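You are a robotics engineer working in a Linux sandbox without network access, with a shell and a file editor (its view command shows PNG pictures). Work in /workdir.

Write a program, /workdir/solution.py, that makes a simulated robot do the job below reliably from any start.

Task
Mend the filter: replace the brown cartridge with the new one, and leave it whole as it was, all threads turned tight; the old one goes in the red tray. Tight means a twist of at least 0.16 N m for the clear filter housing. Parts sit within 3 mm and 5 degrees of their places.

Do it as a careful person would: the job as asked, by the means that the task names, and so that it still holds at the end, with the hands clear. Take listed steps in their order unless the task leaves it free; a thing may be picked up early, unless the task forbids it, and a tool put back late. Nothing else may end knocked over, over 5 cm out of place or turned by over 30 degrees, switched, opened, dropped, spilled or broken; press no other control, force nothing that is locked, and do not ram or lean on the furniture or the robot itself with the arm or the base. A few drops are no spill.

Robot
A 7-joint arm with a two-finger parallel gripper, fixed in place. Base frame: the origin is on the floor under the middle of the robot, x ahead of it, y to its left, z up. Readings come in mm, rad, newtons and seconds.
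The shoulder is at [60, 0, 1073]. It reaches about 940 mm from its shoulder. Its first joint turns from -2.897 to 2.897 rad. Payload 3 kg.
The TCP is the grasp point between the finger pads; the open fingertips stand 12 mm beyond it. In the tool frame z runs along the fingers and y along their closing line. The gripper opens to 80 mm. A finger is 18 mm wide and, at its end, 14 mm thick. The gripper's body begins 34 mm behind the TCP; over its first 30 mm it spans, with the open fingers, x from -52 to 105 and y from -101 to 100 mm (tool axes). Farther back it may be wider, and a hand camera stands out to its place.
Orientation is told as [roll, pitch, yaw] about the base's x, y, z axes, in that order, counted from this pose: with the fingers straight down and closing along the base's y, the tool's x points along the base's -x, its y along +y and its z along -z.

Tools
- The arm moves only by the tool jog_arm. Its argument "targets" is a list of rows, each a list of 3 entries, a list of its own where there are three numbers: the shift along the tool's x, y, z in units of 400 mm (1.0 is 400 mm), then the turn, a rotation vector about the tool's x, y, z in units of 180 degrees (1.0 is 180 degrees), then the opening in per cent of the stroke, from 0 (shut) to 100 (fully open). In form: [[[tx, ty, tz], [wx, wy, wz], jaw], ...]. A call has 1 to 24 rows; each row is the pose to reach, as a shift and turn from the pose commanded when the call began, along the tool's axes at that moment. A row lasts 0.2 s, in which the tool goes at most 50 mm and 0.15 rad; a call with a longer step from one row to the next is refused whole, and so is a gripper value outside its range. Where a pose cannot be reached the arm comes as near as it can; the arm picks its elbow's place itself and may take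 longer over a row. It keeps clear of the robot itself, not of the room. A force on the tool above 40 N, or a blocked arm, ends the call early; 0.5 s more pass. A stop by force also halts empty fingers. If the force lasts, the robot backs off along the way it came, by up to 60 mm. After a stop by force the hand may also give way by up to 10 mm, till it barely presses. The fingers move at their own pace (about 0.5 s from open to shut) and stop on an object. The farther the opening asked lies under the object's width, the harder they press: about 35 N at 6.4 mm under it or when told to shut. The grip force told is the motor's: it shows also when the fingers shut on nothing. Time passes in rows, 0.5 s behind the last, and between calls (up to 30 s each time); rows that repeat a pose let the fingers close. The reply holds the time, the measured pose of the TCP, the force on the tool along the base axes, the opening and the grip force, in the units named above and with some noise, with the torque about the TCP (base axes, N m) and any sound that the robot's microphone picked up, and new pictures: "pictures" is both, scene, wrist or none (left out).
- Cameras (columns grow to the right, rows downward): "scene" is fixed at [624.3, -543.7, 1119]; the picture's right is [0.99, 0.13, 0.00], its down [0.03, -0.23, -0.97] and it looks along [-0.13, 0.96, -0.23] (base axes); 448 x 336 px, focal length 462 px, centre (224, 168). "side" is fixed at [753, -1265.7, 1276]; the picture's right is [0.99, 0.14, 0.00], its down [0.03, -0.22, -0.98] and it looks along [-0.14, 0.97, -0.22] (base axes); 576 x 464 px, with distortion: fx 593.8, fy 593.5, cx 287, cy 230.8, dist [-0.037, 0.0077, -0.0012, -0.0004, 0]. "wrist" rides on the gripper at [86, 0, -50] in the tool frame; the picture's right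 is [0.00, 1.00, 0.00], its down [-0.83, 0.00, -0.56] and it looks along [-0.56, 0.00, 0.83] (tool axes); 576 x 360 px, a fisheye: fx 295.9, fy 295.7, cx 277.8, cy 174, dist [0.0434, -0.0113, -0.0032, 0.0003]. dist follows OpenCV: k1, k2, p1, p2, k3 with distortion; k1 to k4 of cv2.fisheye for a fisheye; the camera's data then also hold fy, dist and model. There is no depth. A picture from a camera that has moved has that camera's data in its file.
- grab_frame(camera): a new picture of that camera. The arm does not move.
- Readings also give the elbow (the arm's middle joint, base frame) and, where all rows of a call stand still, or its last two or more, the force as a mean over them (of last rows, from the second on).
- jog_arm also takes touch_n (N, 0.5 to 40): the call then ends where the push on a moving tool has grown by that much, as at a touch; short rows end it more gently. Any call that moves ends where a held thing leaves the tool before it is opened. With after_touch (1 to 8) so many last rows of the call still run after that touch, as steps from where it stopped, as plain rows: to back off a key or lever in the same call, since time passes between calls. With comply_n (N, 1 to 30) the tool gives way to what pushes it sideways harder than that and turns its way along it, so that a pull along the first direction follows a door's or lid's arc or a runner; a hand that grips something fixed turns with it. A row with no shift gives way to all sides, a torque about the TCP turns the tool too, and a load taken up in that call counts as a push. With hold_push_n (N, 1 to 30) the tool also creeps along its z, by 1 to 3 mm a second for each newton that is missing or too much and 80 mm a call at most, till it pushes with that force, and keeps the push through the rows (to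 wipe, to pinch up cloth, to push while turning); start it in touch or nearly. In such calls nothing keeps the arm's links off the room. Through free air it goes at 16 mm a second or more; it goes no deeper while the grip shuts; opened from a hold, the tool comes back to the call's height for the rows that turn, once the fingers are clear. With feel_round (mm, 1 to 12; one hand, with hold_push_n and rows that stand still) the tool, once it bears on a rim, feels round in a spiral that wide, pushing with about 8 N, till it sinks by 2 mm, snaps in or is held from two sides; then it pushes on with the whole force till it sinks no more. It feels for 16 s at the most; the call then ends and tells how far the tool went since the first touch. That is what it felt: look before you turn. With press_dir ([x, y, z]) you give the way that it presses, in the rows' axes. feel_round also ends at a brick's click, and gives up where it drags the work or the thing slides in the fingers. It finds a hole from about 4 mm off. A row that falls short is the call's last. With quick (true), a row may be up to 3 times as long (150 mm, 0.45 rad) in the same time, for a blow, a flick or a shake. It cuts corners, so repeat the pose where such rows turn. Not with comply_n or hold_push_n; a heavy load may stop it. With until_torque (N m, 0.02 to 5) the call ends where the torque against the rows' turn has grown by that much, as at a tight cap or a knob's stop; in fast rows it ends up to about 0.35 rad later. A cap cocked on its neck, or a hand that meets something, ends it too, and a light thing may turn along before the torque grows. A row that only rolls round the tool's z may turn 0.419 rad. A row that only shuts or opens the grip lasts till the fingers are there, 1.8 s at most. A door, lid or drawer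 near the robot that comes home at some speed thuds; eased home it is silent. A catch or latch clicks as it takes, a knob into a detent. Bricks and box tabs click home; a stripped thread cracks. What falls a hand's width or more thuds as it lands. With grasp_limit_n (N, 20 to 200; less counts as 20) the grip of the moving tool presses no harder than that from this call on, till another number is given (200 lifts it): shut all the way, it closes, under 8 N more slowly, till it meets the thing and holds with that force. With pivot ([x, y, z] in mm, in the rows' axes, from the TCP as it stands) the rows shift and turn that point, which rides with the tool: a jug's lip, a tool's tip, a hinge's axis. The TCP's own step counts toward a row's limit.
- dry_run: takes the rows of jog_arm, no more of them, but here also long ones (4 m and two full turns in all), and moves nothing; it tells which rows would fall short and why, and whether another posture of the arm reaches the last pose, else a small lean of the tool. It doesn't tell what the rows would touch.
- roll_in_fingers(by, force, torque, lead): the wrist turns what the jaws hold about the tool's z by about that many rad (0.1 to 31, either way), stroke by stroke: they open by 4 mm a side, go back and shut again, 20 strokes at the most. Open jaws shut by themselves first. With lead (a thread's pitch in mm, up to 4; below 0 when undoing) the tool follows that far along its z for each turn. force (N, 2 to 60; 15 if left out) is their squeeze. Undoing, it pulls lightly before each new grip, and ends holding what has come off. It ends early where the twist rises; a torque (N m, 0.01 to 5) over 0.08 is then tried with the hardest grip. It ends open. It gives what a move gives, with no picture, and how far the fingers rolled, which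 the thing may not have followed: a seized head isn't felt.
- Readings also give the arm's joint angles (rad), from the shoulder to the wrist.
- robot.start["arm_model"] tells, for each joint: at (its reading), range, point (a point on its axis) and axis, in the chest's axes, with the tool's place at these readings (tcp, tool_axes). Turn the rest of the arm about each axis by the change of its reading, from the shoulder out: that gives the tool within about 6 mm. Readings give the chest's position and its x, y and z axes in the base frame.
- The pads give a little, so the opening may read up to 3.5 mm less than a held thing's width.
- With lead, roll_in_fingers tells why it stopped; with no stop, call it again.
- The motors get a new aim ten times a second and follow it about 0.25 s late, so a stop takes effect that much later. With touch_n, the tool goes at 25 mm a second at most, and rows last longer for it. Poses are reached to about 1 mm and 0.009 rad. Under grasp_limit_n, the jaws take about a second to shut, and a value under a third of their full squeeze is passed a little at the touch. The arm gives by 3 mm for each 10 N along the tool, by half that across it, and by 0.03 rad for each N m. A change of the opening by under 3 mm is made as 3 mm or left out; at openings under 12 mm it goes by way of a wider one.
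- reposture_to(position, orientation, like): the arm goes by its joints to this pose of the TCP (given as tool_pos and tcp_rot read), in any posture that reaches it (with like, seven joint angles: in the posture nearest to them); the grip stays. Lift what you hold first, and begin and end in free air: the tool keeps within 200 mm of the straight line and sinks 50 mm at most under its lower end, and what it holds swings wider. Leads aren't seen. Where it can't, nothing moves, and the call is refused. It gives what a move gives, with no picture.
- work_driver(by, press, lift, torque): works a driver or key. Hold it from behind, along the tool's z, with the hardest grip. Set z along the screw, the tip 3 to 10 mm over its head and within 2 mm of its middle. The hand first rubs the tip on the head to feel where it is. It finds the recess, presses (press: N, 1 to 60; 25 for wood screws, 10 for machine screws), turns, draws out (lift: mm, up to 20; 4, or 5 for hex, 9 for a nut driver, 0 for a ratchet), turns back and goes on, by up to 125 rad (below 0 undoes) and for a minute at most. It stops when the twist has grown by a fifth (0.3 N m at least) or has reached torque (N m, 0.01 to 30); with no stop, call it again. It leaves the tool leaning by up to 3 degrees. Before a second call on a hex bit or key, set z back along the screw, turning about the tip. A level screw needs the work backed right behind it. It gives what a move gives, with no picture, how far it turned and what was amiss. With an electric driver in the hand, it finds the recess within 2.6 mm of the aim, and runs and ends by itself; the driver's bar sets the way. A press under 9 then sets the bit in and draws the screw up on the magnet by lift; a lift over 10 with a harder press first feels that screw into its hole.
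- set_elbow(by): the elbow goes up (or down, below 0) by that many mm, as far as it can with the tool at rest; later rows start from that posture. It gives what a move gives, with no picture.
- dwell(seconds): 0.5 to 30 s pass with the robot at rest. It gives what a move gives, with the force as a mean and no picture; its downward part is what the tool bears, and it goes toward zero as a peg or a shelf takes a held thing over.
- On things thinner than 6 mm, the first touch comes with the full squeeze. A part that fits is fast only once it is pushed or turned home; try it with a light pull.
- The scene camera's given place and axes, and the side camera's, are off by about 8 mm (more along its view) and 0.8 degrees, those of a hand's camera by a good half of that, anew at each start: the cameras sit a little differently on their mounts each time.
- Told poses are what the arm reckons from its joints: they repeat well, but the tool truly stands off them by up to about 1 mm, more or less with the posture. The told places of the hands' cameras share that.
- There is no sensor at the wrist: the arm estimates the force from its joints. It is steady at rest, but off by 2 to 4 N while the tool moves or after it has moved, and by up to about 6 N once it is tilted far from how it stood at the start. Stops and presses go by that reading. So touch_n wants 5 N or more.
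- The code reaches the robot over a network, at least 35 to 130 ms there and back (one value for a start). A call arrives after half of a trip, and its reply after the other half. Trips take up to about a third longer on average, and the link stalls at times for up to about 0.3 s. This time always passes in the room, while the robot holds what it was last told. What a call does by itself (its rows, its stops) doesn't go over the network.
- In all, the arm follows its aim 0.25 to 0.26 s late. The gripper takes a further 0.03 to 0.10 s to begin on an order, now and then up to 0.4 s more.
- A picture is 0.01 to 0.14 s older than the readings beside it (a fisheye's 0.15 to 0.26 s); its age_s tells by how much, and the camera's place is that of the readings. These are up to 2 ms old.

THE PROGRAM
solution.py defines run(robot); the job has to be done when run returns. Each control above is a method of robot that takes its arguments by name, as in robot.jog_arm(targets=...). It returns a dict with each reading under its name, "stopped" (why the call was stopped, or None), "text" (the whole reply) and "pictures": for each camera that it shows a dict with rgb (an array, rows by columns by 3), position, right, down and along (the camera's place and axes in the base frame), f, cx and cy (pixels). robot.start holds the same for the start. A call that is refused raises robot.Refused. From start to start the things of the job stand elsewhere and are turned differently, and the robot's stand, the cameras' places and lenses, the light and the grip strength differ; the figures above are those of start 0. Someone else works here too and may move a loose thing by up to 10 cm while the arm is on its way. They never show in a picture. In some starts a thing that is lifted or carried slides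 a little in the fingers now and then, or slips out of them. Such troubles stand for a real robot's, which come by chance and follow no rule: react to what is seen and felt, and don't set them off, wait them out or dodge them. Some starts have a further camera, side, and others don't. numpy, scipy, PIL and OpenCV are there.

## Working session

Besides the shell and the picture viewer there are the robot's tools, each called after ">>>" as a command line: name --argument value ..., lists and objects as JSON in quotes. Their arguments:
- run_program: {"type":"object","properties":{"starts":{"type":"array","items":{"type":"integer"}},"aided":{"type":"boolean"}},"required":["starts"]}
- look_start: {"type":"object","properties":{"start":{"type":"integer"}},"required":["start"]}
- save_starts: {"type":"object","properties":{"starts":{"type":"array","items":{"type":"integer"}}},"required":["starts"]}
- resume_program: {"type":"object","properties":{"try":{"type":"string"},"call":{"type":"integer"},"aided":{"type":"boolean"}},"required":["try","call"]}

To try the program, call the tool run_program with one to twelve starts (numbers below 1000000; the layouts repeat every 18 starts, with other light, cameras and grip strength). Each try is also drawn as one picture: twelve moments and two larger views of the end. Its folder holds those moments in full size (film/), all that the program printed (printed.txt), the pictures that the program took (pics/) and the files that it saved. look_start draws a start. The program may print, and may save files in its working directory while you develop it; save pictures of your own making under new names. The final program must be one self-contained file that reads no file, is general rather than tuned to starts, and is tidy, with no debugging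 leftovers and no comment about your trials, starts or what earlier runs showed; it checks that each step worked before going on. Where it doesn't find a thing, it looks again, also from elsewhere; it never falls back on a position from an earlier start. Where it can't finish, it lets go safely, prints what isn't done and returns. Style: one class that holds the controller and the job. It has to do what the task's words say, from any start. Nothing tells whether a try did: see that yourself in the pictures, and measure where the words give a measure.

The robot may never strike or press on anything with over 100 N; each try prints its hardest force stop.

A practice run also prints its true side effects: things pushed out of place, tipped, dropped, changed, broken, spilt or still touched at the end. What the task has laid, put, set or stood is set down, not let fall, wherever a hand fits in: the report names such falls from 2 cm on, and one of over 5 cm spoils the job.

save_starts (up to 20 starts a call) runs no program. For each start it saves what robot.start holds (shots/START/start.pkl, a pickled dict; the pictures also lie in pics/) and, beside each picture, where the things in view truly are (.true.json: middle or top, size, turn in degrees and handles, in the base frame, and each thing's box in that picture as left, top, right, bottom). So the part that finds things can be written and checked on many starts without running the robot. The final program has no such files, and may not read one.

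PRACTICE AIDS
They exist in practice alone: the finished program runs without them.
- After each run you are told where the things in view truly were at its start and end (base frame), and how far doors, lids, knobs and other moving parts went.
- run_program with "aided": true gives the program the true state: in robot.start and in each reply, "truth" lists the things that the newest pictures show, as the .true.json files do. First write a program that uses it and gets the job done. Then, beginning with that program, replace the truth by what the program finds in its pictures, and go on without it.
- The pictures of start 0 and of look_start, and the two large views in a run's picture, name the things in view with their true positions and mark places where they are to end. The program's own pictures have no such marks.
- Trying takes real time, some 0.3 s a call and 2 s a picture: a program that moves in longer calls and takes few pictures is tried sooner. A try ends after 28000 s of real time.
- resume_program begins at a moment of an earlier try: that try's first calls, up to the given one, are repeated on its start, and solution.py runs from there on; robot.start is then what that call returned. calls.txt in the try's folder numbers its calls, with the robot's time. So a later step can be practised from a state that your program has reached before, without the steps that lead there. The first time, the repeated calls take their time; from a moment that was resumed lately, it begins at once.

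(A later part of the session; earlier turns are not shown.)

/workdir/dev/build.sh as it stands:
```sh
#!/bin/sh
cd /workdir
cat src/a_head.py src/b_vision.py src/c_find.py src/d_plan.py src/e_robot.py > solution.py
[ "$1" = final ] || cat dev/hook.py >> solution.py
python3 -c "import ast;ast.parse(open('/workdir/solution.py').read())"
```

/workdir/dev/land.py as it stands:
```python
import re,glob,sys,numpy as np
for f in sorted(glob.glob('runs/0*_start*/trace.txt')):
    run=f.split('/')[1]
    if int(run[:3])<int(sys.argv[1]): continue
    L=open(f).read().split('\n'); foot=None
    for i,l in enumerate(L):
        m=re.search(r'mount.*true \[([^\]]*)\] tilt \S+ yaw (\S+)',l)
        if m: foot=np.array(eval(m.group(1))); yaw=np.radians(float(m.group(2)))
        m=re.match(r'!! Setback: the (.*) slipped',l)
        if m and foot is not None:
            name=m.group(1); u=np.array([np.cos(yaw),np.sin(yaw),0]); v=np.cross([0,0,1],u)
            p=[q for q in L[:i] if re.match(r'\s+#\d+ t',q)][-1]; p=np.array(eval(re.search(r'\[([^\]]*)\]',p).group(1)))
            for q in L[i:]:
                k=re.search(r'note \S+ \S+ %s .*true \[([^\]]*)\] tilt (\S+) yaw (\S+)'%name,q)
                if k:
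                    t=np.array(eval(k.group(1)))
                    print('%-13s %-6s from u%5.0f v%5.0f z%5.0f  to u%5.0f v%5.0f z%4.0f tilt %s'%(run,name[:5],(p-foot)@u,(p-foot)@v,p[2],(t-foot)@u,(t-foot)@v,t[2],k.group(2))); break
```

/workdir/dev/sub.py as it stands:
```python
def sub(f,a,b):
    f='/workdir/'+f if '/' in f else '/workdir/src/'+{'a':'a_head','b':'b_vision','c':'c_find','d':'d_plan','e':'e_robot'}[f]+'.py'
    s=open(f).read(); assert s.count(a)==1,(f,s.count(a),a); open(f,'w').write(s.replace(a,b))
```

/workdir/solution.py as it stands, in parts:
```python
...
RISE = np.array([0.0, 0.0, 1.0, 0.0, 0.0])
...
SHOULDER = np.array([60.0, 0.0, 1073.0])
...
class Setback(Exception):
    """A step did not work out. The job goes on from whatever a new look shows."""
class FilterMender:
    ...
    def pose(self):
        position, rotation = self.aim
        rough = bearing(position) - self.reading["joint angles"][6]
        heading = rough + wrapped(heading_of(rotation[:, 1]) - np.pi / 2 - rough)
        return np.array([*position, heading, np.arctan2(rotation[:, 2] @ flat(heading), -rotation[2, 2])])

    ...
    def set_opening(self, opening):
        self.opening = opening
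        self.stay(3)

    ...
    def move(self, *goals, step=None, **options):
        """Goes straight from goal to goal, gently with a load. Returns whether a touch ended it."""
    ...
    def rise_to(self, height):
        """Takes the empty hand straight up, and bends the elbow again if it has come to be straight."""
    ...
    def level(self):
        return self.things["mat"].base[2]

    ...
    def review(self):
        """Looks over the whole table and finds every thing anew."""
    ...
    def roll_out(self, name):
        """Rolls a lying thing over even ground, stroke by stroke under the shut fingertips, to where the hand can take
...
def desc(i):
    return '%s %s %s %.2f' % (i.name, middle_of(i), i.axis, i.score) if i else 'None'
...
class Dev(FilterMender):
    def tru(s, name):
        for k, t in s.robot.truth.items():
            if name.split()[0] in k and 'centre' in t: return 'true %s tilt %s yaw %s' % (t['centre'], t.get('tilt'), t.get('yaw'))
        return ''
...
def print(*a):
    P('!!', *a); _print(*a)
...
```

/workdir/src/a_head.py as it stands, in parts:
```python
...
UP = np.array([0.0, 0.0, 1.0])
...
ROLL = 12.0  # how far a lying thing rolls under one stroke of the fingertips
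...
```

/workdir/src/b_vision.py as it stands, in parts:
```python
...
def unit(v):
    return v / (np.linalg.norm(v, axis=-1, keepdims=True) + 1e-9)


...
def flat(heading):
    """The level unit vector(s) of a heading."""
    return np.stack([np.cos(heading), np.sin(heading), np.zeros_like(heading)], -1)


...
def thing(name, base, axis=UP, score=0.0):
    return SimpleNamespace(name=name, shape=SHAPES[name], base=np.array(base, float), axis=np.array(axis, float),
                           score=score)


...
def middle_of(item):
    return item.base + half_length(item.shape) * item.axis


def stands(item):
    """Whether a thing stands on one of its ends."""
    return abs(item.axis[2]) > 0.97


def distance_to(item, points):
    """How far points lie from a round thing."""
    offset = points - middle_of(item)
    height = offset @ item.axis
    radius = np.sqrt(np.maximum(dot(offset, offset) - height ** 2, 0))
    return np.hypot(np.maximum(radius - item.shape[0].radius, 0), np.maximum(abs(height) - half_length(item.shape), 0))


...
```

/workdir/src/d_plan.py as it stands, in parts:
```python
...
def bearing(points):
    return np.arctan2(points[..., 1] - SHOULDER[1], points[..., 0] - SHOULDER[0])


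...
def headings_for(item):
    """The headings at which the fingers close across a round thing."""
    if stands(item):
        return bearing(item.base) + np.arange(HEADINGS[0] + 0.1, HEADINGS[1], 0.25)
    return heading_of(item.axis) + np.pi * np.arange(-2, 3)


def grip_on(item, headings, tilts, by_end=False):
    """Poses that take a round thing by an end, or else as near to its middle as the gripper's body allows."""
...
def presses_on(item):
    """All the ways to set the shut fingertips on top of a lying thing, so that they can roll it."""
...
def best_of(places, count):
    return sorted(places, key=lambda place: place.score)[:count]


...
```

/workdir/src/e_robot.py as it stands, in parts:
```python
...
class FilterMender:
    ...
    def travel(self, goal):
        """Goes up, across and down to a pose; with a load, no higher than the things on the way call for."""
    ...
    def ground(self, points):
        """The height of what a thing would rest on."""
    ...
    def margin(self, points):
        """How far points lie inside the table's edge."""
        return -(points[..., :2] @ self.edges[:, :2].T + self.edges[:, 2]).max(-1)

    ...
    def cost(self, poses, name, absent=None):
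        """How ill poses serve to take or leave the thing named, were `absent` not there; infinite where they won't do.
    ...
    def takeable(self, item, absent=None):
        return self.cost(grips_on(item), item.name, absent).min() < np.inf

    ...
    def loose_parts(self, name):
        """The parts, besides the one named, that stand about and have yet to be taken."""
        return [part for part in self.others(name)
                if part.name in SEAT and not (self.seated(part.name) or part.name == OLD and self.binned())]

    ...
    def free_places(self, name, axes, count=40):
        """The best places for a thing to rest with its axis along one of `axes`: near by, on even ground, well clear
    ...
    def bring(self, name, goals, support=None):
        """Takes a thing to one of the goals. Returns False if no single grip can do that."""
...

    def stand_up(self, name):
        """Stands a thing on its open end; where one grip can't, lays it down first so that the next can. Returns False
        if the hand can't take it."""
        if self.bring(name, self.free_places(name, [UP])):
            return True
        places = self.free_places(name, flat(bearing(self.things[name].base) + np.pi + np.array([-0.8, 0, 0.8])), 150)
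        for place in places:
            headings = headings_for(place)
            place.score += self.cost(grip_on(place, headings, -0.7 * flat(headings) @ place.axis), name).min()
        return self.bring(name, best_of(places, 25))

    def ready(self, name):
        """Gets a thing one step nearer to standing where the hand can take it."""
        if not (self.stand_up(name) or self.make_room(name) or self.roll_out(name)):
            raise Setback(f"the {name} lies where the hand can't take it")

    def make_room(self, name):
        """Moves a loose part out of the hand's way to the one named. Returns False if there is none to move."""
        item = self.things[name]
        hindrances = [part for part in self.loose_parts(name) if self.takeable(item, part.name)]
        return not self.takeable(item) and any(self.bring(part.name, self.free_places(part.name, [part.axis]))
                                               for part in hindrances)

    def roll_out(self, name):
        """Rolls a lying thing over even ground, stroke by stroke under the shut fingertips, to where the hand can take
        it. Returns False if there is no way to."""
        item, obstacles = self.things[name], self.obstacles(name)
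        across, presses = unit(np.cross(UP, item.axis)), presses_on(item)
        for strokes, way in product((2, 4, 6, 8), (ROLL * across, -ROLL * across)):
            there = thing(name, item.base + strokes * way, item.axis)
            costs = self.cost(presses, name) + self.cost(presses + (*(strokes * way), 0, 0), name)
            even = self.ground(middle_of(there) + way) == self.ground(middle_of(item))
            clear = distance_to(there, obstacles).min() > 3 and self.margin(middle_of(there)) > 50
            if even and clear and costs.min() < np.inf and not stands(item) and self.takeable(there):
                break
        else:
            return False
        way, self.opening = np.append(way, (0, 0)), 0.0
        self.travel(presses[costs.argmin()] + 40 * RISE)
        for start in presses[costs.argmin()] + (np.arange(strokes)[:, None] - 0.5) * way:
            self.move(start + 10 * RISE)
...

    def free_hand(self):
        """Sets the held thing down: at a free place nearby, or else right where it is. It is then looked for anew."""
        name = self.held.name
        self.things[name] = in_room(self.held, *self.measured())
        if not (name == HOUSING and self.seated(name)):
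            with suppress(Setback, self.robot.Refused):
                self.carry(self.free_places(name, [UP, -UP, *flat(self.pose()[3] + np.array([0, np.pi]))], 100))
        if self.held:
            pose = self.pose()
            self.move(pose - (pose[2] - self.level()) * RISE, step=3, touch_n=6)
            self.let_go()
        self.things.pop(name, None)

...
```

```bash
cd /workdir && for s in 140 150; do grep -A9 "^> roll_out" runs/029_start$s/trace.txt | sed -e 's/ q \[.*\]//' | cut -c1-190 | head -42; done; tail -12 runs/029_start140/trace.txt | cut -c1-200
```

```text
> roll_out new cartridge cpu 8
  #28 t55.1 n22  [548.1, 140.2, 905.6] [0.004, -0.002, 1.595] F [0.0, -0.2, 1.0] Tz 0.05 w 0.0  
  #29 t56.4 n4  [548.2, 140.9, 823.1] [0.0, 0.004, 1.594] F [0.3, -0.4, 0.8] Tz -0.03 w 0.0  
  #30 t57.4 n2  [548.6, 146.1, 792.6] [0.0, 0.004, 1.594] F [-0.1, 0.2, 0.8] Tz -0.05 w 0.0  
  #31 t60.1 n12 {'touch_n': 6} [548.9, 147.3, 781.2] [0.002, 0.004, 1.594] F [-0.7, -0.6, 0.5] Tz -0.06 w 0.0 stopped in row 11: the force on the tool changed by as much  
  #32 t62.4 n9  [548.8, 123.1, 781.0] [0.0, 0.004, 1.594] F [-0.3, 0.4, 0.4] Tz -0.03 w 0.0  
  #33 t63.4 n2  [548.4, 123.2, 793.0] [0.0, 0.004, 1.594] F [-0.5, -0.3, -0.7] Tz -0.04 w 0.0  
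  #34 t64.3 n2  [548.0, 134.7, 792.6] [0.0, -0.003, 1.595] F [-0.7, -0.3, 1.8] Tz -0.02 w 0.0  
  #35 t67.1 n12 {'touch_n': 6} [548.4, 134.8, 781.1] [0.0, -0.005, 1.595] F [-1.1, 1.0, 1.8] Tz -0.01 w 0.0 stopped in row 11: the force on the tool changed by as much  
  #36 t69.4 n9  [549.2, 110.1, 781.3] [0.0, -0.005, 1.595] F [0.8, 0.9, 0.1] Tz -0.03 w 0.0  
--
> roll_out new cartridge cpu 10
  #125 t222.1 n22  [547.3, 141.9, 825.1] [0.002, -0.002, 1.602] F [-0.8, -0.3, -0.5] Tz -0.02 w 0.0  
  #126 t222.8 n1  [547.3, 140.9, 824.4] [0.002, -0.004, 1.601] F [-1.5, 0.2, -0.3] Tz 0.01 w 0.0  
  #127 t223.8 n2  [546.3, 147.4, 794.7] [0.0, -0.004, 1.601] F [-0.2, -1.4, 1.4] Tz -0.07 w 0.0  
  #128 t226.6 n12 {'touch_n': 6} [546.7, 147.2, 781.3] [0.002, -0.004, 1.601] F [-0.8, 0.6, 1.7] Tz 0.09 w 0.0 stopped in row 11: the force on the tool changed by as much  
  #129 t228.9 n9  [547.7, 122.6, 781.4] [0.002, -0.004, 1.601] F [-0.2, 0.8, 0.5] Tz -0.07 w 0.0  
  #130 t229.9 n2  [546.9, 122.7, 793.2] [-0.007, 0.0, 1.607] F [-0.6, -0.4, -0.8] Tz -0.06 w 0.0  
  #131 t230.8 n2  [546.1, 135.4, 793.7] [-0.007, 0.0, 1.607] F [0.6, -0.3, 0.9] Tz -0.01 w 0.0  
  #132 t233.6 n12 {'touch_n': 6} [547.3, 134.8, 781.4] [0.0, 0.004, 1.607] F [-0.9, 0.2, 1.0] Tz -0.04 w 0.0 stopped in row 11: the force on the tool changed by as much  
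  #133 t235.9 n9  [547.0, 111.2, 780.9] [0.0, 0.004, 1.607] F [-2.0, 0.8, 0.3] Tz 0.03 w 0.0  
--
> roll_out new cartridge cpu 11
  #148 t260.9 n22  [553.7, 127.3, 933.4] [-0.003, 0.014, 1.227] F [0.2, -0.1, 1.9] Tz -0.01 w 0.0  
  #149 t263.3 n9  [544.0, 140.2, 824.1] [0.004, 0.004, 1.599] F [-1.0, -0.4, 0.9] Tz -0.02 w 0.0  
  #150 t264.2 n2  [544.6, 146.9, 794.9] [-0.004, -0.001, 1.599] F [0.2, 0.4, 1.0] Tz 0.05 w 0.0  
  #151 t266.9 n12 {'touch_n': 6} [544.4, 147.3, 781.0] [-0.002, -0.001, 1.599] F [-1.1, -1.0, 1.6] Tz 0.07 w 0.0 stopped in row 11: the force on the tool changed by as much  
  #152 t269.3 n9  [545.1, 122.7, 781.4] [0.005, 0.001, 1.601] F [-0.8, 0.3, 0.3] Tz 0.07 w 0.0  
  #153 t270.2 n2  [544.9, 122.6, 793.1] [0.005, 0.001, 1.601] F [-0.2, 0.1, 0.3] Tz -0.03 w 0.0  
  #154 t271.1 n2  [545.1, 134.8, 794.1] [-0.004, -0.002, 1.6] F [-0.3, -0.2, -0.1] Tz -0.01 w 0.0  
  #155 t273.9 n12 {'touch_n': 6} [545.3, 134.8, 781.6] [-0.004, -0.002, 1.6] F [-1.2, -0.3, 3.0] Tz 0.07 w 0.0 stopped in row 11: the force on the tool changed by as much  
  #156 t276.2 n9  [546.2, 110.6, 781.3] [0.005, 0.002, 1.6] F [-0.2, 0.0, 0.0] Tz 0.02 w 0.0  
--
> roll_out new cartridge cpu 12
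  #175 t307.9 n22  [554.2, 124.1, 933.2] [-0.002, 0.014, 1.225] F [-0.3, -0.9, 1.0] Tz -0.03 w 0.0  
  #176 t310.3 n9  [545.6, 130.3, 824.2] [0.003, 0.0, 1.602] F [-0.7, -0.4, 0.3] Tz 0.01 w 0.0  
  #177 t311.2 n2  [545.8, 135.7, 793.4] [0.003, 0.0, 1.602] F [-1.0, -0.1, 1.3] Tz 0.0 w 0.0  
  #178 t314.2 n12 {'touch_n': 6} [546.5, 135.6, 781.3] [0.003, 0.0, 1.602] F [0.3, -0.4, 0.5] Tz 0.05 w 0.0 stopped in row 12: the force on the tool changed by as much  
  #179 t316.5 n9  [546.9, 111.8, 781.4] [0.002, 0.0, 1.602] F [-1.0, 0.5, 1.3] Tz -0.01 w 0.0  
  #180 t317.4 n2  [546.9, 111.8, 793.1] [0.003, 0.0, 1.602] F [0.6, 1.1, -1.0] Tz -0.02 w 0.0  
  #181 t318.4 n2  [546.0, 124.0, 793.3] [0.003, 0.0, 1.602] F [-0.1, -0.7, 0.2] Tz 0.04 w 0.0  
  #182 t321.1 n12 {'touch_n': 6} [546.3, 123.7, 781.5] [0.003, 0.0, 1.602] F [-0.8, -0.4, 1.8] Tz -0.15 w 0.0 stopped in row 11: the force on the tool changed by as much  
> roll_out new cartridge cpu 8
  #28 t56.7 n22  [238.1, 518.4, 821.6] [0.0, 0.0, 2.349] F [1.2, -0.1, 1.0] Tz -0.08 w 0.0  
  #29 t57.7 n2  [234.2, 522.9, 791.8] [0.0, 0.001, 2.349] F [0.2, -0.4, 0.1] Tz 0.19 w 0.0  
  #30 t60.4 n12 {'touch_n': 6} [234.1, 524.1, 780.8] [0.0, 0.001, 2.349] F [-1.5, -3.2, 6.1] Tz 0.09 w 0.0 stopped in row 11: the force on the tool changed by as much  
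  #31 t62.8 n9  [250.8, 507.0, 781.0] [0.0, 0.0, 2.349] F [-1.3, -1.4, 2.7] Tz 0.05 w 0.0  
  #32 t63.8 n2  [250.6, 506.3, 792.7] [0.0, 0.0, 2.349] F [0.1, -0.2, 0.0] Tz 0.05 w 0.0  
  #33 t64.8 n2  [242.3, 514.8, 791.2] [0.0, 0.001, 2.349] F [0.4, -0.6, -0.4] Tz -0.06 w 0.0  
  #34 t67.5 n12 {'touch_n': 6} [243.0, 516.0, 780.9] [0.0, 0.001, 2.349] F [0.0, -0.1, -0.4] Tz 0.03 w 0.0 stopped in row 11: the force on the tool changed by as much  
  #35 t69.9 n9  [259.7, 497.5, 781.2] [0.0, 0.0, 2.349] F [0.6, -1.3, -0.6] Tz -0.04 w 0.0  
  #36 t70.9 n2  [259.7, 497.5, 792.4] [0.002, 0.001, 2.349] F [0.6, -1.5, -0.2] Tz -0.09 w 0.0  
--
> roll_out new cartridge cpu 10
  #124 t224.0 n21  [244.2, 514.3, 823.2] [-0.004, 0.003, 2.358] F [-0.4, -0.3, -0.8] Tz 0.11 w 0.0  
  #125 t225.0 n2  [239.8, 518.6, 793.7] [-0.004, 0.003, 2.358] F [-0.7, 0.1, -0.9] Tz 0.23 w 0.0  
  #126 t227.9 n12 {'touch_n': 6} [239.5, 519.7, 780.9] [0.003, 0.0, 2.358] F [0.0, -0.8, 1.2] Tz 0.08 w 0.0 stopped in row 12: the force on the tool changed by as much  
  #127 t230.2 n9  [257.0, 502.1, 780.9] [0.003, -0.001, 2.358] F [-0.5, -0.7, 0.4] Tz 0.04 w 0.0  
  #128 t231.2 n2  [256.7, 502.5, 792.6] [0.003, -0.001, 2.358] F [-0.5, 0.2, 0.0] Tz 0.02 w 0.0  
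  #129 t232.2 n2  [248.2, 510.7, 794.2] [-0.004, 0.004, 2.356] F [-0.5, 0.4, -0.6] Tz -0.07 w 0.0  
  #130 t235.2 n12 {'touch_n': 6} [248.4, 511.4, 780.8] [-0.004, 0.004, 2.356] F [-0.2, 0.0, -0.7] Tz 0.06 w 0.0 stopped in row 12: the force on the tool changed by as much  
  #131 t237.6 n9  [265.6, 494.6, 780.8] [-0.004, 0.004, 2.356] F [-0.7, 0.6, -1.5] Tz 0.1 w 0.0  
  #132 t238.6 n2  [265.7, 494.4, 793.0] [-0.004, 0.004, 2.356] F [-0.1, 1.0, -2.0] Tz -0.03 w 0.0  
--
> roll_out new cartridge cpu 11
  #146 t262.8 n22  [245.8, 530.9, 933.7] [0.002, 0.014, 2.0] F [0.5, -1.1, -1.5] Tz -0.14 w 0.0  
  #147 t264.9 n8  [232.8, 529.9, 826.7] [-0.002, -0.002, 2.372] F [-0.4, -0.6, 0.2] Tz 0.03 w 0.0  
  #148 t265.9 n2  [228.9, 533.4, 796.2] [0.0, 0.0, 2.38] F [-0.7, -0.7, -0.9] Tz 0.06 w 0.0  
  #149 t268.9 n12 {'touch_n': 6} [229.6, 533.9, 780.6] [0.0, 0.0, 2.38] F [-0.9, -0.5, 1.2] Tz -0.01 w 0.0  
!! Setback: the new cartridge is not where it was.
> review cpu 11
  #150 t270.2 n3  [229.6, 533.8, 780.6] [0.0, 0.0, 2.38] F [-0.7, -0.9, -0.4] Tz -0.02 w 24.1  
  #151 t272.0 n6  [229.1, 534.5, 953.0] [0.0, -0.002, 2.38] F [0.2, -0.8, -1.0] Tz 0.09 w 24.1  
  #152 t276.4 n19  [439.7, 398.9, 1133.2] [-0.005, 0.073, 1.281] F [0.0, 0.1, -0.6] Tz -0.02 w 79.5  
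--
> roll_out new cartridge cpu 12
  #161 t289.2 n22  [241.1, 537.0, 932.7] [0.0, 0.012, 1.993] F [0.0, -0.2, -0.4] Tz 0.09 w 0.0  
  #162 t291.4 n8  [233.7, 532.1, 825.2] [-0.002, 0.0, 2.362] F [-0.4, -0.4, -1.0] Tz 0.14 w 0.0  
  #163 t292.4 n2  [228.9, 535.9, 795.6] [-0.002, 0.0, 2.362] F [-0.1, 0.3, -0.4] Tz 0.05 w 0.0  
  #164 t295.4 n12 {'touch_n': 6} [228.7, 535.4, 780.7] [-0.002, 0.0, 2.362] F [0.8, 0.2, 0.1] Tz 0.14 w 0.0 stopped in row 12: the force on the tool changed by as much  
  #165 t297.8 n9  [246.4, 518.9, 780.7] [-0.002, 0.0, 2.362] F [-0.4, -0.5, -0.5] Tz -0.04 w 0.0  
  #166 t298.7 n2  [245.7, 518.3, 792.2] [-0.002, 0.0, 2.362] F [-0.2, -0.3, -1.1] Tz -0.19 w 0.0  
  #167 t299.7 n2  [236.4, 527.5, 795.2] [-0.002, 0.0, 2.36] F [0.8, 0.4, 0.1] Tz -0.07 w 0.0  
  #168 t302.8 n12 {'touch_n': 6} [236.6, 527.3, 780.5] [-0.002, 0.0, 2.361] F [0.5, 0.8, 0.8] Tz -0.1 w 0.0 stopped in row 12: the force on the tool changed by as much  
  #259 t457.4 n9  [539.1, 91.9, 782.0] [0.0, 0.147, 1.621] F [-0.4, 0.9, 0.1] Tz -0.14 w 0.0 q [-0.67  0.63  0.81  2.31 -1.08  0.68 -0.62] elb [ 279.  -98. 1294.]  
  #260 t458.4 n2  [538.3, 91.8, 793.3] [0.0, 0.147, 1.621] F [-0.8, 0.6, -1.7] Tz -0.1 w 0.0 q [-0.69  0.6   0.84  2.32 -1.05  0.69 -0.65] elb [ 272.  -96. 1302.]  
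  #261 t459.3 n2  [538.4, 103.5, 796.3] [0.0, 0.147, 1.621] F [-0.2, 0.5, 0.2] Tz -0.16 w 0.0 q [-0.67  0.6   0.84  2.31 -1.03  0.7  -0.63] elb [ 274.  -92. 1302.]  
  #262 t462.3 n12 {'touch_n': 6} [538.8, 104.4, 782.2] [0.0, 0.147, 1.621] F [-1.2, -0.8, 0.6] Tz -0.05 w 0.0 q [-0.64  0.64  0.81  2.3  -1.07  0.69 -0.61] elb [ 283.  -92. 1293.] stopped in row 12: t
  #263 t464.6 n9  [540.1, 80.8, 781.6] [0.0, 0.147, 1.621] F [-1.5, 1.5, 0.6] Tz 0.02 w 0.0 q [-0.68  0.62  0.79  2.31 -1.07  0.67 -0.65] elb [ 276.  -99. 1297.]  
  #264 t465.6 n2  [539.4, 80.4, 793.8] [0.0, 0.147, 1.621] F [-0.9, 0.5, 0.2] Tz -0.05 w 0.0 q [-0.7   0.59  0.82  2.33 -1.04  0.67 -0.67] elb [ 268.  -98. 1305.]  
  #265 t466.5 n2  [538.6, 91.9, 795.6] [0.0, 0.147, 1.621] F [-0.6, 0.0, -0.2] Tz -0.09 w 0.0 q [-0.68  0.59  0.83  2.32 -1.03  0.68 -0.66] elb [ 270.  -93. 1305.]  
  #266 t469.4 n12 {'touch_n': 6} [539.2, 92.1, 780.1] [0.0, 0.147, 1.621] F [-0.4, 0.3, 0.6] Tz -0.03 w 0.0 q [-0.65  0.62  0.79  2.31 -1.07  0.67 -0.63] elb [ 280.  -94. 1295.]  
!! Setback: the new cartridge is not where it was.
  #267 t470.5 n3  [539.2, 92.2, 780.2] [-0.004, 0.146, 1.622] F [-1.1, 0.1, 0.0] Tz -0.06 w 76.8 q [-0.65  0.62  0.79  2.31 -1.07  0.66 -0.62] elb [ 280.  -94. 1295.] stopped in row 1: the force on th
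!! The hand could not be taken clear: stopped in row 1: the force on the tool passed its limit at 40 N (the readings are from after the stop); the commanded pose is now the measured one.
!! Not done: fit the new cartridge; screw the housing on tight.
```

```bash
cd /workdir/dev && python3 - <<'E'
from sub import sub
sub('e', '''            if not self.move(start - 6 * RISE, step=1.5, touch_n=6):
                raise Setback(f"the {name} is not where it was")
            self.move(self.pose() + 2 * way, step=3)
''', '''            if not self.move(start - 14 * RISE, step=1.5, touch_n=6):
                raise Setback(f"the {name} is not where it was")
            self.move(self.pose() + 2 * way, step=2, hold_push_n=7, press_dir=self.down())
''')
sub('e', "press_dir=(-self.aim[1][2]).tolist())", "press_dir=self.down())")
sub('e', '''    def jog(self, shifts''', '''    def down(self):
        """The way down, in the tool's axes."""
        return (-self.aim[1][2]).tolist()

    def jog(self, shifts''')
sub('e', '''        """Takes the empty hand straight up, and bends the elbow again if it has come to be straight."""
        self.move(self.pose() + max(height - self.pose()[2], 0) * RISE)
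''', '''        """Eases the fingers open, takes the hand straight up, and bends the elbow again if it has come to be straight."""
        self.set_opening(min(self.reading["grip_width"] + 24, 80.0))
        self.move(self.pose() + max(height - self.pose()[2], 0) * RISE)
        self.opening = 80.0
''')
sub('e', '''        self.set_opening(min(self.reading["grip_width"] + 24, 80.0))
        self.rise_to(self.level() + 215)
        self.opening = 80.0
''', '''        self.rise_to(self.level() + 215)
''')
sub('e', '''        views, self.opening = [], 80.0
''', '''        views = []
''')
sub('e', '''            self.set_opening(80.0)
            self.rise_to(SHOULDER[2])
''', '''            self.rise_to(SHOULDER[2])
''')
E
cat > roller.py <<'E'
class Roller(Dev):
    def ready(s, name):
        b = s.things[name].base.copy(); s.n = getattr(s, 'n', 0) + 1
        if s.n > 3: raise RuntimeError('enough')
        s.takeable = lambda item, absent=None: np.linalg.norm(item.base - b) > 40
        print('before', desc(s.things[name]), s.tru(name))
        try: print('rolled', s.roll_out(name), desc(s.things[name]))
        finally: del s.takeable
        s.review(); print('after', desc(s.things[name]), s.tru(name))
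Dev = Roller
E
cd .. && dev/build.sh && cat dev/roller.py >> solution.py
```

```text
(no output)
```

>>> run_program --starts '[140,157]' --aided true

```text
start 140: the program ran to its end; ended at 202 s after 108 calls; force stops 0; side effects: none; picture: runs/030_start140/film.png
truly, at the start (base frame, mm): new cartridge middle [548.0, 141.0, 750.0], turned -89.0 degrees; clear filter housing middle [690.0, -75.0, 830.0], turned -90.0 degrees; brown cartridge middle [690.0, -75.0, 823.0], turned -90.0 degrees; red tray top [695.0, -275.0, 742.0], turned -90.0 degrees; red tray middle [695.0, -275.0, 753.0], turned -90.0 degrees; filter foot middle [694.0, -88.0, 771.0], turned -90.0 degrees
truly, at the end (base frame, mm): new cartridge middle [551.0, 56.0, 750.0], turned 91.0 degrees; clear filter housing middle [690.0, -75.0, 830.0], turned -90.0 degrees; brown cartridge middle [690.0, -75.0, 823.0], turned -90.0 degrees; red tray top [695.0, -275.0, 742.0], turned -90.0 degrees; filter foot middle [694.0, -88.0, 771.0], turned -90.0 degrees; blue filter mat middle [695.0, -75.0, 734.0], turned -90.0 degrees
before new cartridge [548.43 141.52 752.2 ] [-1.   -0.04 -0.04] 0.00 true [548.0, 141.0, 750.0] tilt 90 yaw -89.0
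rolled True new cartridge [550.4   93.56 752.2 ] [-1.   -0.04 -0.04] 0.00
after new cartridge [549.99  81.1  752.49] [-1.   -0.02 -0.  ] 0.80 true [551.0, 82.0, 750.0] tilt 90 yaw 91.0
before new cartridge [549.99  81.1  752.49] [-1.   -0.02 -0.  ] 0.80 true [551.0, 82.0, 750.0] tilt 90 yaw 91.0
rolled True new cartridge [551.05  33.11 752.49] [-1.   -0.02 -0.  ] 0.00
after new cartridge [551.32  36.07 751.51] [-1.   -0.02  0.  ] 0.88 true [552.0, 36.0, 750.0] tilt 90 yaw 91.0
before new cartridge [551.32  36.07 751.51] [-1.   -0.02  0.  ] 0.88 true [552.0, 36.0, 750.0] tilt 90 yaw 91.0
Setback: the new cartridge is not where it was.
Traceback (most recent call last):
  File "solution.py", line 1530, in run
    m.mend()
    ~~~~~~^^
  File "solution.py", line 1451, in mend
    if self.setbacks > 6 or not self.next_step():
                                ~~~~~~~~~~~~~~^^
  File "solution.py", line 1422, in next_step
    self.ready(NEW)
    ~~~~~~~~~~^^^^^
  File "solution.py", line 1539, in ready
    if s.n > 3: raise RuntimeError('enough')
                ^^^^^^^^^^^^^^^^^^^^^^^^^^^^
RuntimeError: enough

END t=202 calls=108 pics=16 cpu=13

start 157: the program ran to its end; ended at 217 s after 114 calls; force stops 0; side effects: none; picture: runs/030_start157/film.png
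truly, at the start (base frame, mm): new cartridge middle [359.0, 557.0, 750.0], turned 128.0 degrees; clear filter housing middle [647.0, 470.0, 830.0], turned -45.0 degrees; brown cartridge middle [647.0, 470.0, 823.0], turned -45.0 degrees; red tray top [792.0, 332.0, 742.0], turned -45.0 degrees
truly, at the end (base frame, mm): new cartridge middle [398.0, 513.0, 750.0], turned -51.0 degrees; clear filter housing middle [647.0, 470.0, 830.0], turned -45.0 degrees; brown cartridge middle [647.0, 470.0, 823.0], turned -45.0 degrees; red tray top [792.0, 332.0, 742.0], turned -45.0 degrees; filter foot middle [659.0, 464.0, 771.0], turned -45.0 degrees; blue filter mat middle [651.0, 474.0, 734.0], turned -45.0 degrees
before new cartridge [357.13 555.51 750.47] [-0.79 -0.62  0.02] 0.00 true [359.0, 557.0, 750.0] tilt 90 yaw 128.0
rolled True new cartridge [386.73 517.73 750.47] [-0.79 -0.62  0.02] 0.00
after new cartridge [384.3  521.71 752.94] [-0.77 -0.63  0.03] 0.77 true [385.0, 523.0, 750.0] tilt 90 yaw 128.0
before new cartridge [384.3  521.71 752.94] [-0.77 -0.63  0.03] 0.77 true [385.0, 523.0, 750.0] tilt 90 yaw 128.0
Setback: the new cartridge is not where it was.
before new cartridge [421.85 479.2  749.27] [-0.78 -0.62  0.  ] 0.00 true [421.0, 480.0, 750.0] tilt 90 yaw -51.0
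rolled True new cartridge [391.92 516.72 749.27] [-0.78 -0.62  0.  ] 0.00
after new cartridge [396.79 512.43 752.13] [-0.78 -0.63  0.02] 0.80 true [398.0, 513.0, 750.0] tilt 90 yaw -51.0
Traceback (most recent call last):
  File "solution.py", line 1530, in run
    m.mend()
    ~~~~~~^^
  File "solution.py", line 1451, in mend
    if self.setbacks > 6 or not self.next_step():
                                ~~~~~~~~~~~~~~^^
  File "solution.py", line 1422, in next_step
    self.ready(NEW)
    ~~~~~~~~~~^^^^^
  File "solution.py", line 1539, in ready
    if s.n > 3: raise RuntimeError('enough')
                ^^^^^^^^^^^^^^^^^^^^^^^^^^^^
RuntimeError: enough

END t=216 calls=114 pics=17 cpu=16
```

```bash
cd /workdir/dev && python3 - <<'E'
from sub import sub
import re
s=open('../src/e_robot.py').read()
a=s.index('    def stand_up(self, name):'); b=s.index('    def free_hand(self):')
new='''    def stand_up(self, name):
        """Stands a thing on its open end; where one grip can't, lays it down first so that the next can."""
        if self.bring(name, self.free_places(name, [UP])):
            return
        places = self.free_places(name, flat(bearing(self.things[name].base) + np.pi + np.array([-0.8, 0, 0.8])), 150)
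        for place in places:
            headings = headings_for(place)
            place.score += self.cost(grip_on(place, headings, -0.7 * flat(headings) @ place.axis), name).min()
        if not (self.bring(name, best_of(places, 25)) or self.make_room(name)):
            self.roll_out(name)
            raise Setback(f"the hand could not take the {name} where it lay")

    def make_room(self, name):
        """Moves a loose part out of the hand's way to the one named. Returns False if there is none to move."""
        item = self.things[name]
        hindrances = [part for part in self.loose_parts(name) if self.takeable(item, part.name)]
        return not self.takeable(item) and any(self.bring(part.name, self.free_places(part.name, [part.axis]))
                                               for part in hindrances)

    def roll_out(self, name):
        """Rolls a lying thing over even ground towards the nearest place where the hand can take it, if there is one."""
        item, obstacles = self.things[name], self.obstacles(name)
        across, presses = unit(np.cross(UP, item.axis)), presses_on(item)
        for strokes, way in product((2, 4, 6, 8), (ROLL * across, -ROLL * across)):
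            there = thing(name, item.base + strokes * way, item.axis)
            costs = self.cost(presses, name) + self.cost(presses + (*(2 * way), 0, 0), name)
            even = self.ground(middle_of(there) + way) == self.ground(middle_of(item))
            clear = distance_to(there, obstacles).min() > 3 and self.margin(middle_of(there)) > 50
            if even and clear and costs.min() < np.inf and not stands(item) and self.takeable(there):
                return self.roll(presses[costs.argmin()], np.append(way, (0, 0)))

    def roll(self, press, way):
        """Two strokes of the shut fingertips over the top of a lying thing, each of which rolls it by `way`."""
        self.opening = 0.0
        self.travel(press + 40 * RISE)
        for start in (press - way / 2, press + way / 2):
            self.move(start + 10 * RISE)
            if self.move(start - 14 * RISE, step=1.5, touch_n=6):
                self.move(self.pose() + 2 * way, step=2, hold_push_n=7, press_dir=self.down())
            self.move(self.pose() + 20 * RISE)

'''
s=s[:a]+new+s[b:]
s=s.replace('self.ready(','self.stand_up(').replace('self.setbacks > 6','self.setbacks > 8')
open('../src/e_robot.py','w').write(s)
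E
cd .. && dev/build.sh
```

```text
(no output)
```

>>> run_program --starts '[171,153,139,200,201,202,203,204,205,206,207,208]' --aided true

```text
start 171: the program ran to its end; ended at 617 s after 338 calls; force stops 0; side effects: none; picture: runs/031_start171/film.png
truly, at the start (base frame, mm): new cartridge middle [514.0, 671.0, 750.0], turned -45.0 degrees; clear filter housing middle [506.0, 470.0, 830.0], turned -45.0 degrees; brown cartridge middle [506.0, 470.0, 823.0], turned -45.0 degrees; red tray top [651.0, 332.0, 742.0], turned -45.0 degrees
truly, at the end (base frame, mm): new cartridge middle [504.0, 470.0, 823.0], turned 46.0 degrees; clear filter housing middle [504.0, 470.0, 830.0], turned 5.0 degrees; brown cartridge middle [649.0, 331.0, 793.0], turned -48.0 degrees; red tray top [650.0, 332.0, 742.0], turned -45.0 degrees; filter foot middle [517.0, 464.0, 771.0], turned -46.0 degrees; blue filter mat middle [509.0, 474.0, 734.0], turned -45.0 degrees
Setback: the new cartridge is not where it was.
Setback: the hand could not take the new cartridge where it lay.
Setback: the new cartridge slipped out of the fingers.
The filter is mended.
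END t=617 calls=338 pics=51 cpu=55

start 153: the program ran to its end; ended at 446 s after 243 calls; force stops 0; side effects: none; picture: runs/031_start153/film.png
truly, at the start (base frame, mm): new cartridge middle [514.0, 671.0, 750.0], turned -45.0 degrees; clear filter housing middle [506.0, 470.0, 830.0], turned -45.0 degrees; brown cartridge middle [506.0, 470.0, 823.0], turned -45.0 degrees; red tray top [651.0, 332.0, 742.0], turned -45.0 degrees; filter foot middle [518.0, 464.0, 771.0], turned -45.0 degrees; blue filter mat middle [509.0, 474.0, 734.0], turned -45.0 degrees; red tray middle [651.0, 332.0, 753.0], turned -45.0 degrees
truly, at the end (base frame, mm): new cartridge middle [570.0, 661.0, 750.0], turned -1.0 degrees; clear filter housing middle [422.0, 623.0, 807.0], turned -109.0 degrees; brown cartridge middle [653.0, 333.0, 793.0], turned -47.0 degrees; red tray top [651.0, 333.0, 742.0], turned -45.0 degrees; filter foot middle [519.0, 465.0, 771.0], turned -45.0 degrees; blue filter mat middle [509.0, 474.0, 734.0], turned -45.0 degrees
Setback: the new cartridge slipped out of the fingers.
Setback: the new cartridge slipped out of the fingers.
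Setback: the hand could not take the new cartridge where it lay.
Setback: the hand could not take the new cartridge where it lay.
Setback: the hand could not take the new cartridge where it lay.
Setback: the hand could not take the new cartridge where it lay.
Setback: the hand could not take the new cartridge where it lay.
Setback: the hand could not take the new cartridge where it lay.
Setback: the hand could not take the new cartridge where it lay.
Setback: the hand could not take the new cartridge where it lay.
Setback: the hand could not take the new cartridge where it lay.
Not done: fit the new cartridge; screw the housing on tight.
END t=446 calls=243 pics=53 cpu=80

start 139: the program ran to its end; ended at 465 s after 263 calls; force stops 0; side effects: none; picture: runs/031_start139/film.png
truly, at the start (base frame, mm): new cartridge middle [359.0, 557.0, 750.0], turned 128.0 degrees; clear filter housing middle [647.0, 470.0, 830.0], turned -45.0 degrees; brown cartridge middle [647.0, 470.0, 823.0], turned -45.0 degrees; red tray top [792.0, 332.0, 742.0], turned -45.0 degrees
truly, at the end (base frame, mm): new cartridge middle [649.0, 470.0, 823.0], turned 79.0 degrees; clear filter housing middle [648.0, 470.0, 830.0], turned 4.0 degrees; brown cartridge middle [791.0, 331.0, 793.0], turned -45.0 degrees; red tray top [792.0, 333.0, 742.0], turned -45.0 degrees; filter foot middle [660.0, 464.0, 771.0], turned -48.0 degrees; blue filter mat middle [651.0, 474.0, 734.0], turned -45.0 degrees
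Setback: the new cartridge slipped out of the fingers.
The filter is mended.
END t=465 calls=263 pics=36 cpu=25

start 200: the program ran to its end; ended at 366 s after 214 calls; force stops 0; side effects: none; picture: runs/031_start200/film.png
truly, at the start (base frame, mm): new cartridge middle [470.0, 681.0, 789.0], turned -107.0 degrees; clear filter housing middle [576.0, 470.0, 830.0], turned -45.0 degrees; brown cartridge middle [576.0, 470.0, 823.0], turned -45.0 degrees; red tray top [721.0, 332.0, 742.0], turned -45.0 degrees
truly, at the end (base frame, mm): new cartridge middle [577.0, 472.0, 823.0], turned -123.0 degrees; clear filter housing middle [577.0, 471.0, 830.0], turned 18.0 degrees; brown cartridge middle [721.0, 332.0, 793.0], turned -46.0 degrees; red tray top [722.0, 333.0, 742.0], turned -45.0 degrees; filter foot middle [589.0, 465.0, 771.0], turned -45.0 degrees; blue filter mat middle [580.0, 474.0, 734.0], turned -45.0 degrees
The filter is mended.
END t=366 calls=214 pics=28 cpu=16

start 201: the program ran to its end; ended at 348 s after 214 calls; force stops 0; side effects: none; picture: runs/031_start201/film.png
truly, at the start (base frame, mm): new cartridge middle [504.0, 514.0, 789.0], turned 59.0 degrees; clear filter housing middle [612.0, 435.0, 830.0], turned -45.0 degrees; brown cartridge middle [612.0, 435.0, 823.0], turned -45.0 degrees; red tray top [757.0, 297.0, 742.0], turned -45.0 degrees; filter foot middle [624.0, 429.0, 771.0], turned -45.0 degrees
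truly, at the end (base frame, mm): new cartridge middle [611.0, 435.0, 823.0], turned 59.0 degrees; clear filter housing middle [682.0, 636.0, 759.0], turned 47.0 degrees; brown cartridge middle [756.0, 297.0, 793.0], turned -45.0 degrees; red tray top [756.0, 297.0, 742.0], turned -45.0 degrees; filter foot middle [623.0, 429.0, 771.0], turned -45.0 degrees; blue filter mat middle [615.0, 438.0, 734.0], turned -45.0 degrees
Setback: the housing slipped out of the fingers.
Setback: the hand could not take the housing where it lay.
Setback: the hand could not take the housing where it lay.
Setback: the hand could not take the housing where it lay.
Setback: the hand could not take the housing where it lay.
Setback: the hand could not take the housing where it lay.
Setback: the hand could not take the housing where it lay.
Setback: the hand could not take the housing where it lay.
Setback: the hand could not take the housing where it lay.
Not done: screw the housing on tight.
END t=348 calls=214 pics=46 cpu=35

start 202: the program ran to its end; ended at 381 s after 219 calls; force stops 0; side effects: none; picture: runs/031_start202/film.png
truly, at the start (base frame, mm): new cartridge middle [383.0, 599.0, 789.0], turned 90.0 degrees; clear filter housing middle [470.0, 435.0, 830.0], turned -45.0 degrees; brown cartridge middle [470.0, 435.0, 823.0], turned -45.0 degrees; red tray top [615.0, 297.0, 742.0], turned -45.0 degrees
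truly, at the end (base frame, mm): new cartridge middle [472.0, 435.0, 823.0], turned 88.0 degrees; clear filter housing middle [472.0, 436.0, 830.0], turned 6.0 degrees; brown cartridge middle [617.0, 297.0, 793.0], turned -49.0 degrees; red tray top [616.0, 297.0, 742.0], turned -45.0 degrees; filter foot middle [484.0, 430.0, 771.0], turned -45.0 degrees; blue filter mat middle [474.0, 439.0, 734.0], turned -45.0 degrees
The filter is mended.
END t=381 calls=219 pics=28 cpu=17

start 203: the program ran to its end; ended at 354 s after 215 calls; force stops 0; side effects: none; picture: runs/031_start203/film.png
truly, at the start (base frame, mm): new cartridge middle [381.0, 586.0, 789.0], turned -99.0 degrees; clear filter housing middle [541.0, 435.0, 830.0], turned -45.0 degrees; brown cartridge middle [541.0, 435.0, 823.0], turned -45.0 degrees; red tray top [686.0, 297.0, 742.0], turned -45.0 degrees
truly, at the end (base frame, mm): new cartridge middle [541.0, 435.0, 823.0], turned -103.0 degrees; clear filter housing middle [585.0, 532.0, 765.0], turned -131.0 degrees; brown cartridge middle [685.0, 296.0, 793.0], turned -48.0 degrees; red tray top [686.0, 297.0, 742.0], turned -45.0 degrees; filter foot middle [554.0, 429.0, 771.0], turned -45.0 degrees; blue filter mat middle [545.0, 439.0, 734.0], turned -45.0 degrees
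truly, parts that move: pizza box lid flap turns from 90 (shut) to 0 (open) degrees: 0 at the start, 0 to 0 on the way, 0 at the end
Setback: the housing slipped out of the fingers.
Setback: the hand could not take the housing where it lay.
Setback: the hand could not take the housing where it lay.
Setback: the hand could not take the housing where it lay.
Setback: the hand could not take the housing where it lay.
Setback: the hand could not take the housing where it lay.
Setback: the hand could not take the housing where it lay.
Setback: the hand could not take the housing where it lay.
Setback: the hand could not take the housing where it lay.
Not done: screw the housing on tight.
END t=354 calls=215 pics=46 cpu=36

start 204: the program ran to its end; ended at 450 s after 243 calls; force stops 0; side effects: none; picture: runs/031_start204/film.png
truly, at the start (base frame, mm): new cartridge middle [240.0, 521.0, 750.0], turned -45.0 degrees; clear filter housing middle [470.0, 506.0, 830.0], turned -45.0 degrees; brown cartridge middle [470.0, 506.0, 823.0], turned -45.0 degrees; red tray top [615.0, 368.0, 742.0], turned -45.0 degrees
truly, at the end (base frame, mm): new cartridge middle [468.0, 505.0, 823.0], turned -12.0 degrees; clear filter housing middle [469.0, 505.0, 830.0], turned 35.0 degrees; brown cartridge middle [613.0, 366.0, 793.0], turned -48.0 degrees; red tray top [615.0, 367.0, 742.0], turned -45.0 degrees; filter foot middle [481.0, 499.0, 771.0], turned -45.0 degrees; blue filter mat middle [473.0, 509.0, 734.0], turned -45.0 degrees
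The filter is mended.
END t=450 calls=243 pics=31 cpu=21

start 205: the program ran to its end; ended at 380 s after 214 calls; force stops 0; side effects: none; picture: runs/031_start205/film.png
truly, at the start (base frame, mm): new cartridge middle [284.0, 556.0, 789.0], turned 140.0 degrees; clear filter housing middle [470.0, 435.0, 830.0], turned -45.0 degrees; brown cartridge middle [470.0, 435.0, 823.0], turned -45.0 degrees; red tray top [615.0, 297.0, 742.0], turned -45.0 degrees; red tray middle [615.0, 297.0, 753.0], turned -45.0 degrees; filter foot middle [482.0, 429.0, 771.0], turned -45.0 degrees; blue filter mat middle [474.0, 438.0, 734.0], turned -45.0 degrees
truly, at the end (base frame, mm): new cartridge middle [470.0, 435.0, 823.0], turned 161.0 degrees; clear filter housing middle [471.0, 435.0, 830.0], turned 14.0 degrees; brown cartridge middle [615.0, 298.0, 793.0], turned -49.0 degrees; red tray top [615.0, 297.0, 742.0], turned -45.0 degrees; filter foot middle [483.0, 429.0, 771.0], turned -45.0 degrees; blue filter mat middle [474.0, 439.0, 734.0], turned -45.0 degrees
The filter is mended.
END t=380 calls=214 pics=28 cpu=19

start 206: the program ran to its end; ended at 378 s after 219 calls; force stops 0; side effects: none; picture: runs/031_start206/film.png
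truly, at the start (base frame, mm): new cartridge middle [514.0, 674.0, 789.0], turned 144.0 degrees; clear filter housing middle [612.0, 506.0, 830.0], turned -45.0 degrees; brown cartridge middle [612.0, 506.0, 823.0], turned -45.0 degrees; red tray top [757.0, 368.0, 742.0], turned -45.0 degrees; filter foot middle [624.0, 500.0, 771.0], turned -45.0 degrees; blue filter mat middle [615.0, 509.0, 734.0], turned -45.0 degrees
truly, at the end (base frame, mm): new cartridge middle [613.0, 506.0, 823.0], turned 144.0 degrees; clear filter housing middle [613.0, 506.0, 830.0], turned -9.0 degrees; brown cartridge middle [757.0, 369.0, 793.0], turned -45.0 degrees; red tray top [757.0, 368.0, 742.0], turned -45.0 degrees; filter foot middle [625.0, 500.0, 771.0], turned -45.0 degrees; blue filter mat middle [616.0, 509.0, 734.0], turned -45.0 degrees
The filter is mended.
END t=378 calls=219 pics=28 cpu=19

start 207: the program ran to its end; ended at 538 s after 313 calls; force stops 0; side effects: none; picture: runs/031_start207/film.png
truly, at the start (base frame, mm): new cartridge middle [514.0, 671.0, 750.0], turned -45.0 degrees; clear filter housing middle [506.0, 470.0, 830.0], turned -45.0 degrees; brown cartridge middle [506.0, 470.0, 823.0], turned -45.0 degrees; red tray top [651.0, 332.0, 742.0], turned -45.0 degrees
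truly, at the end (base frame, mm): new cartridge middle [505.0, 471.0, 823.0], turned -106.0 degrees; clear filter housing middle [495.0, 725.0, 759.0], turned 51.0 degrees; brown cartridge middle [649.0, 331.0, 793.0], turned -48.0 degrees; red tray top [650.0, 332.0, 742.0], turned -45.0 degrees; filter foot middle [517.0, 464.0, 771.0], turned -45.0 degrees; blue filter mat middle [509.0, 474.0, 734.0], turned -45.0 degrees
Setback: the new cartridge slipped out of the fingers.
Setback: the housing slipped out of the fingers.
Setback: the housing slipped out of the fingers.
Setback: the hand could not take the housing where it lay.
Setback: the hand could not take the housing where it lay.
Setback: the hand could not take the housing where it lay.
Setback: the hand could not take the housing where it lay.
Setback: the hand could not take the housing where it lay.
Setback: the hand could not take the housing where it lay.
Setback: the hand could not take the housing where it lay.
Not done: screw the housing on tight.
END t=538 calls=313 pics=63 cpu=52

start 208: the program ran to its end; ended at 388 s after 220 calls; force stops 0; side effects: none; picture: runs/031_start208/film.png
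truly, at the start (base frame, mm): new cartridge middle [289.0, 578.0, 789.0], turned -26.0 degrees; clear filter housing middle [470.0, 506.0, 830.0], turned -45.0 degrees; brown cartridge middle [470.0, 506.0, 823.0], turned -45.0 degrees; red tray top [615.0, 368.0, 742.0], turned -45.0 degrees
truly, at the end (base frame, mm): new cartridge middle [470.0, 505.0, 823.0], turned -31.0 degrees; clear filter housing middle [470.0, 505.0, 830.0], turned 4.0 degrees; brown cartridge middle [615.0, 366.0, 793.0], turned -48.0 degrees; red tray top [615.0, 367.0, 742.0], turned -45.0 degrees; filter foot middle [482.0, 499.0, 771.0], turned -46.0 degrees; blue filter mat middle [474.0, 509.0, 734.0], turned -45.0 degrees
The filter is mended.
END t=388 calls=220 pics=28 cpu=19
```

```bash
cd /workdir && python3 dev/land.py 31; ls runs/031_start201/film | head -20; python3 - <<'E'
import cv2,numpy as np
ims=[cv2.imread(f'/workdir/runs/031_start{s}/film.png')[600:] for s in (201,203,207,153)]
cv2.imwrite('/workdir/dev/m.png',np.vstack(ims))
E
```

```text
031_start139  new c  from u -268 v -173 z  795  to u -262 v -145 z 750 tilt 90
031_start153  new c  from u -170 v   47 z  834  to u -144 v  115 z 755 tilt 96
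031_start153  new c  from u -166 v   68 z  793  to u  -90 v  180 z 750 tilt 90
031_start171  new c  from u -347 v  -37 z  850  to u -392 v  -39 z 750 tilt 90
031_start201  housi  from u -113 v   26 z  900  to u  -93 v  192 z 759 tilt 90
031_start203  housi  from u  -75 v   27 z  987  to u  -37 v  100 z 765 tilt 92
031_start207  new c  from u -180 v   34 z  851  to u -202 v   77 z 757 tilt 91
031_start207  housi  from u -327 v  -23 z  896  to u -328 v  -24 z 799 tilt 0
031_start207  housi  from u -192 v  -14 z  900  to u -190 v  197 z 759 tilt 90
00_0s.png
01_19s.png
02_52s.png
03_72s.png
04_90s.png
05_108s.png
06_142s.png
07_168s.png
08_199s.png
09_238s.png
10_300s.png
11_348s.png
```

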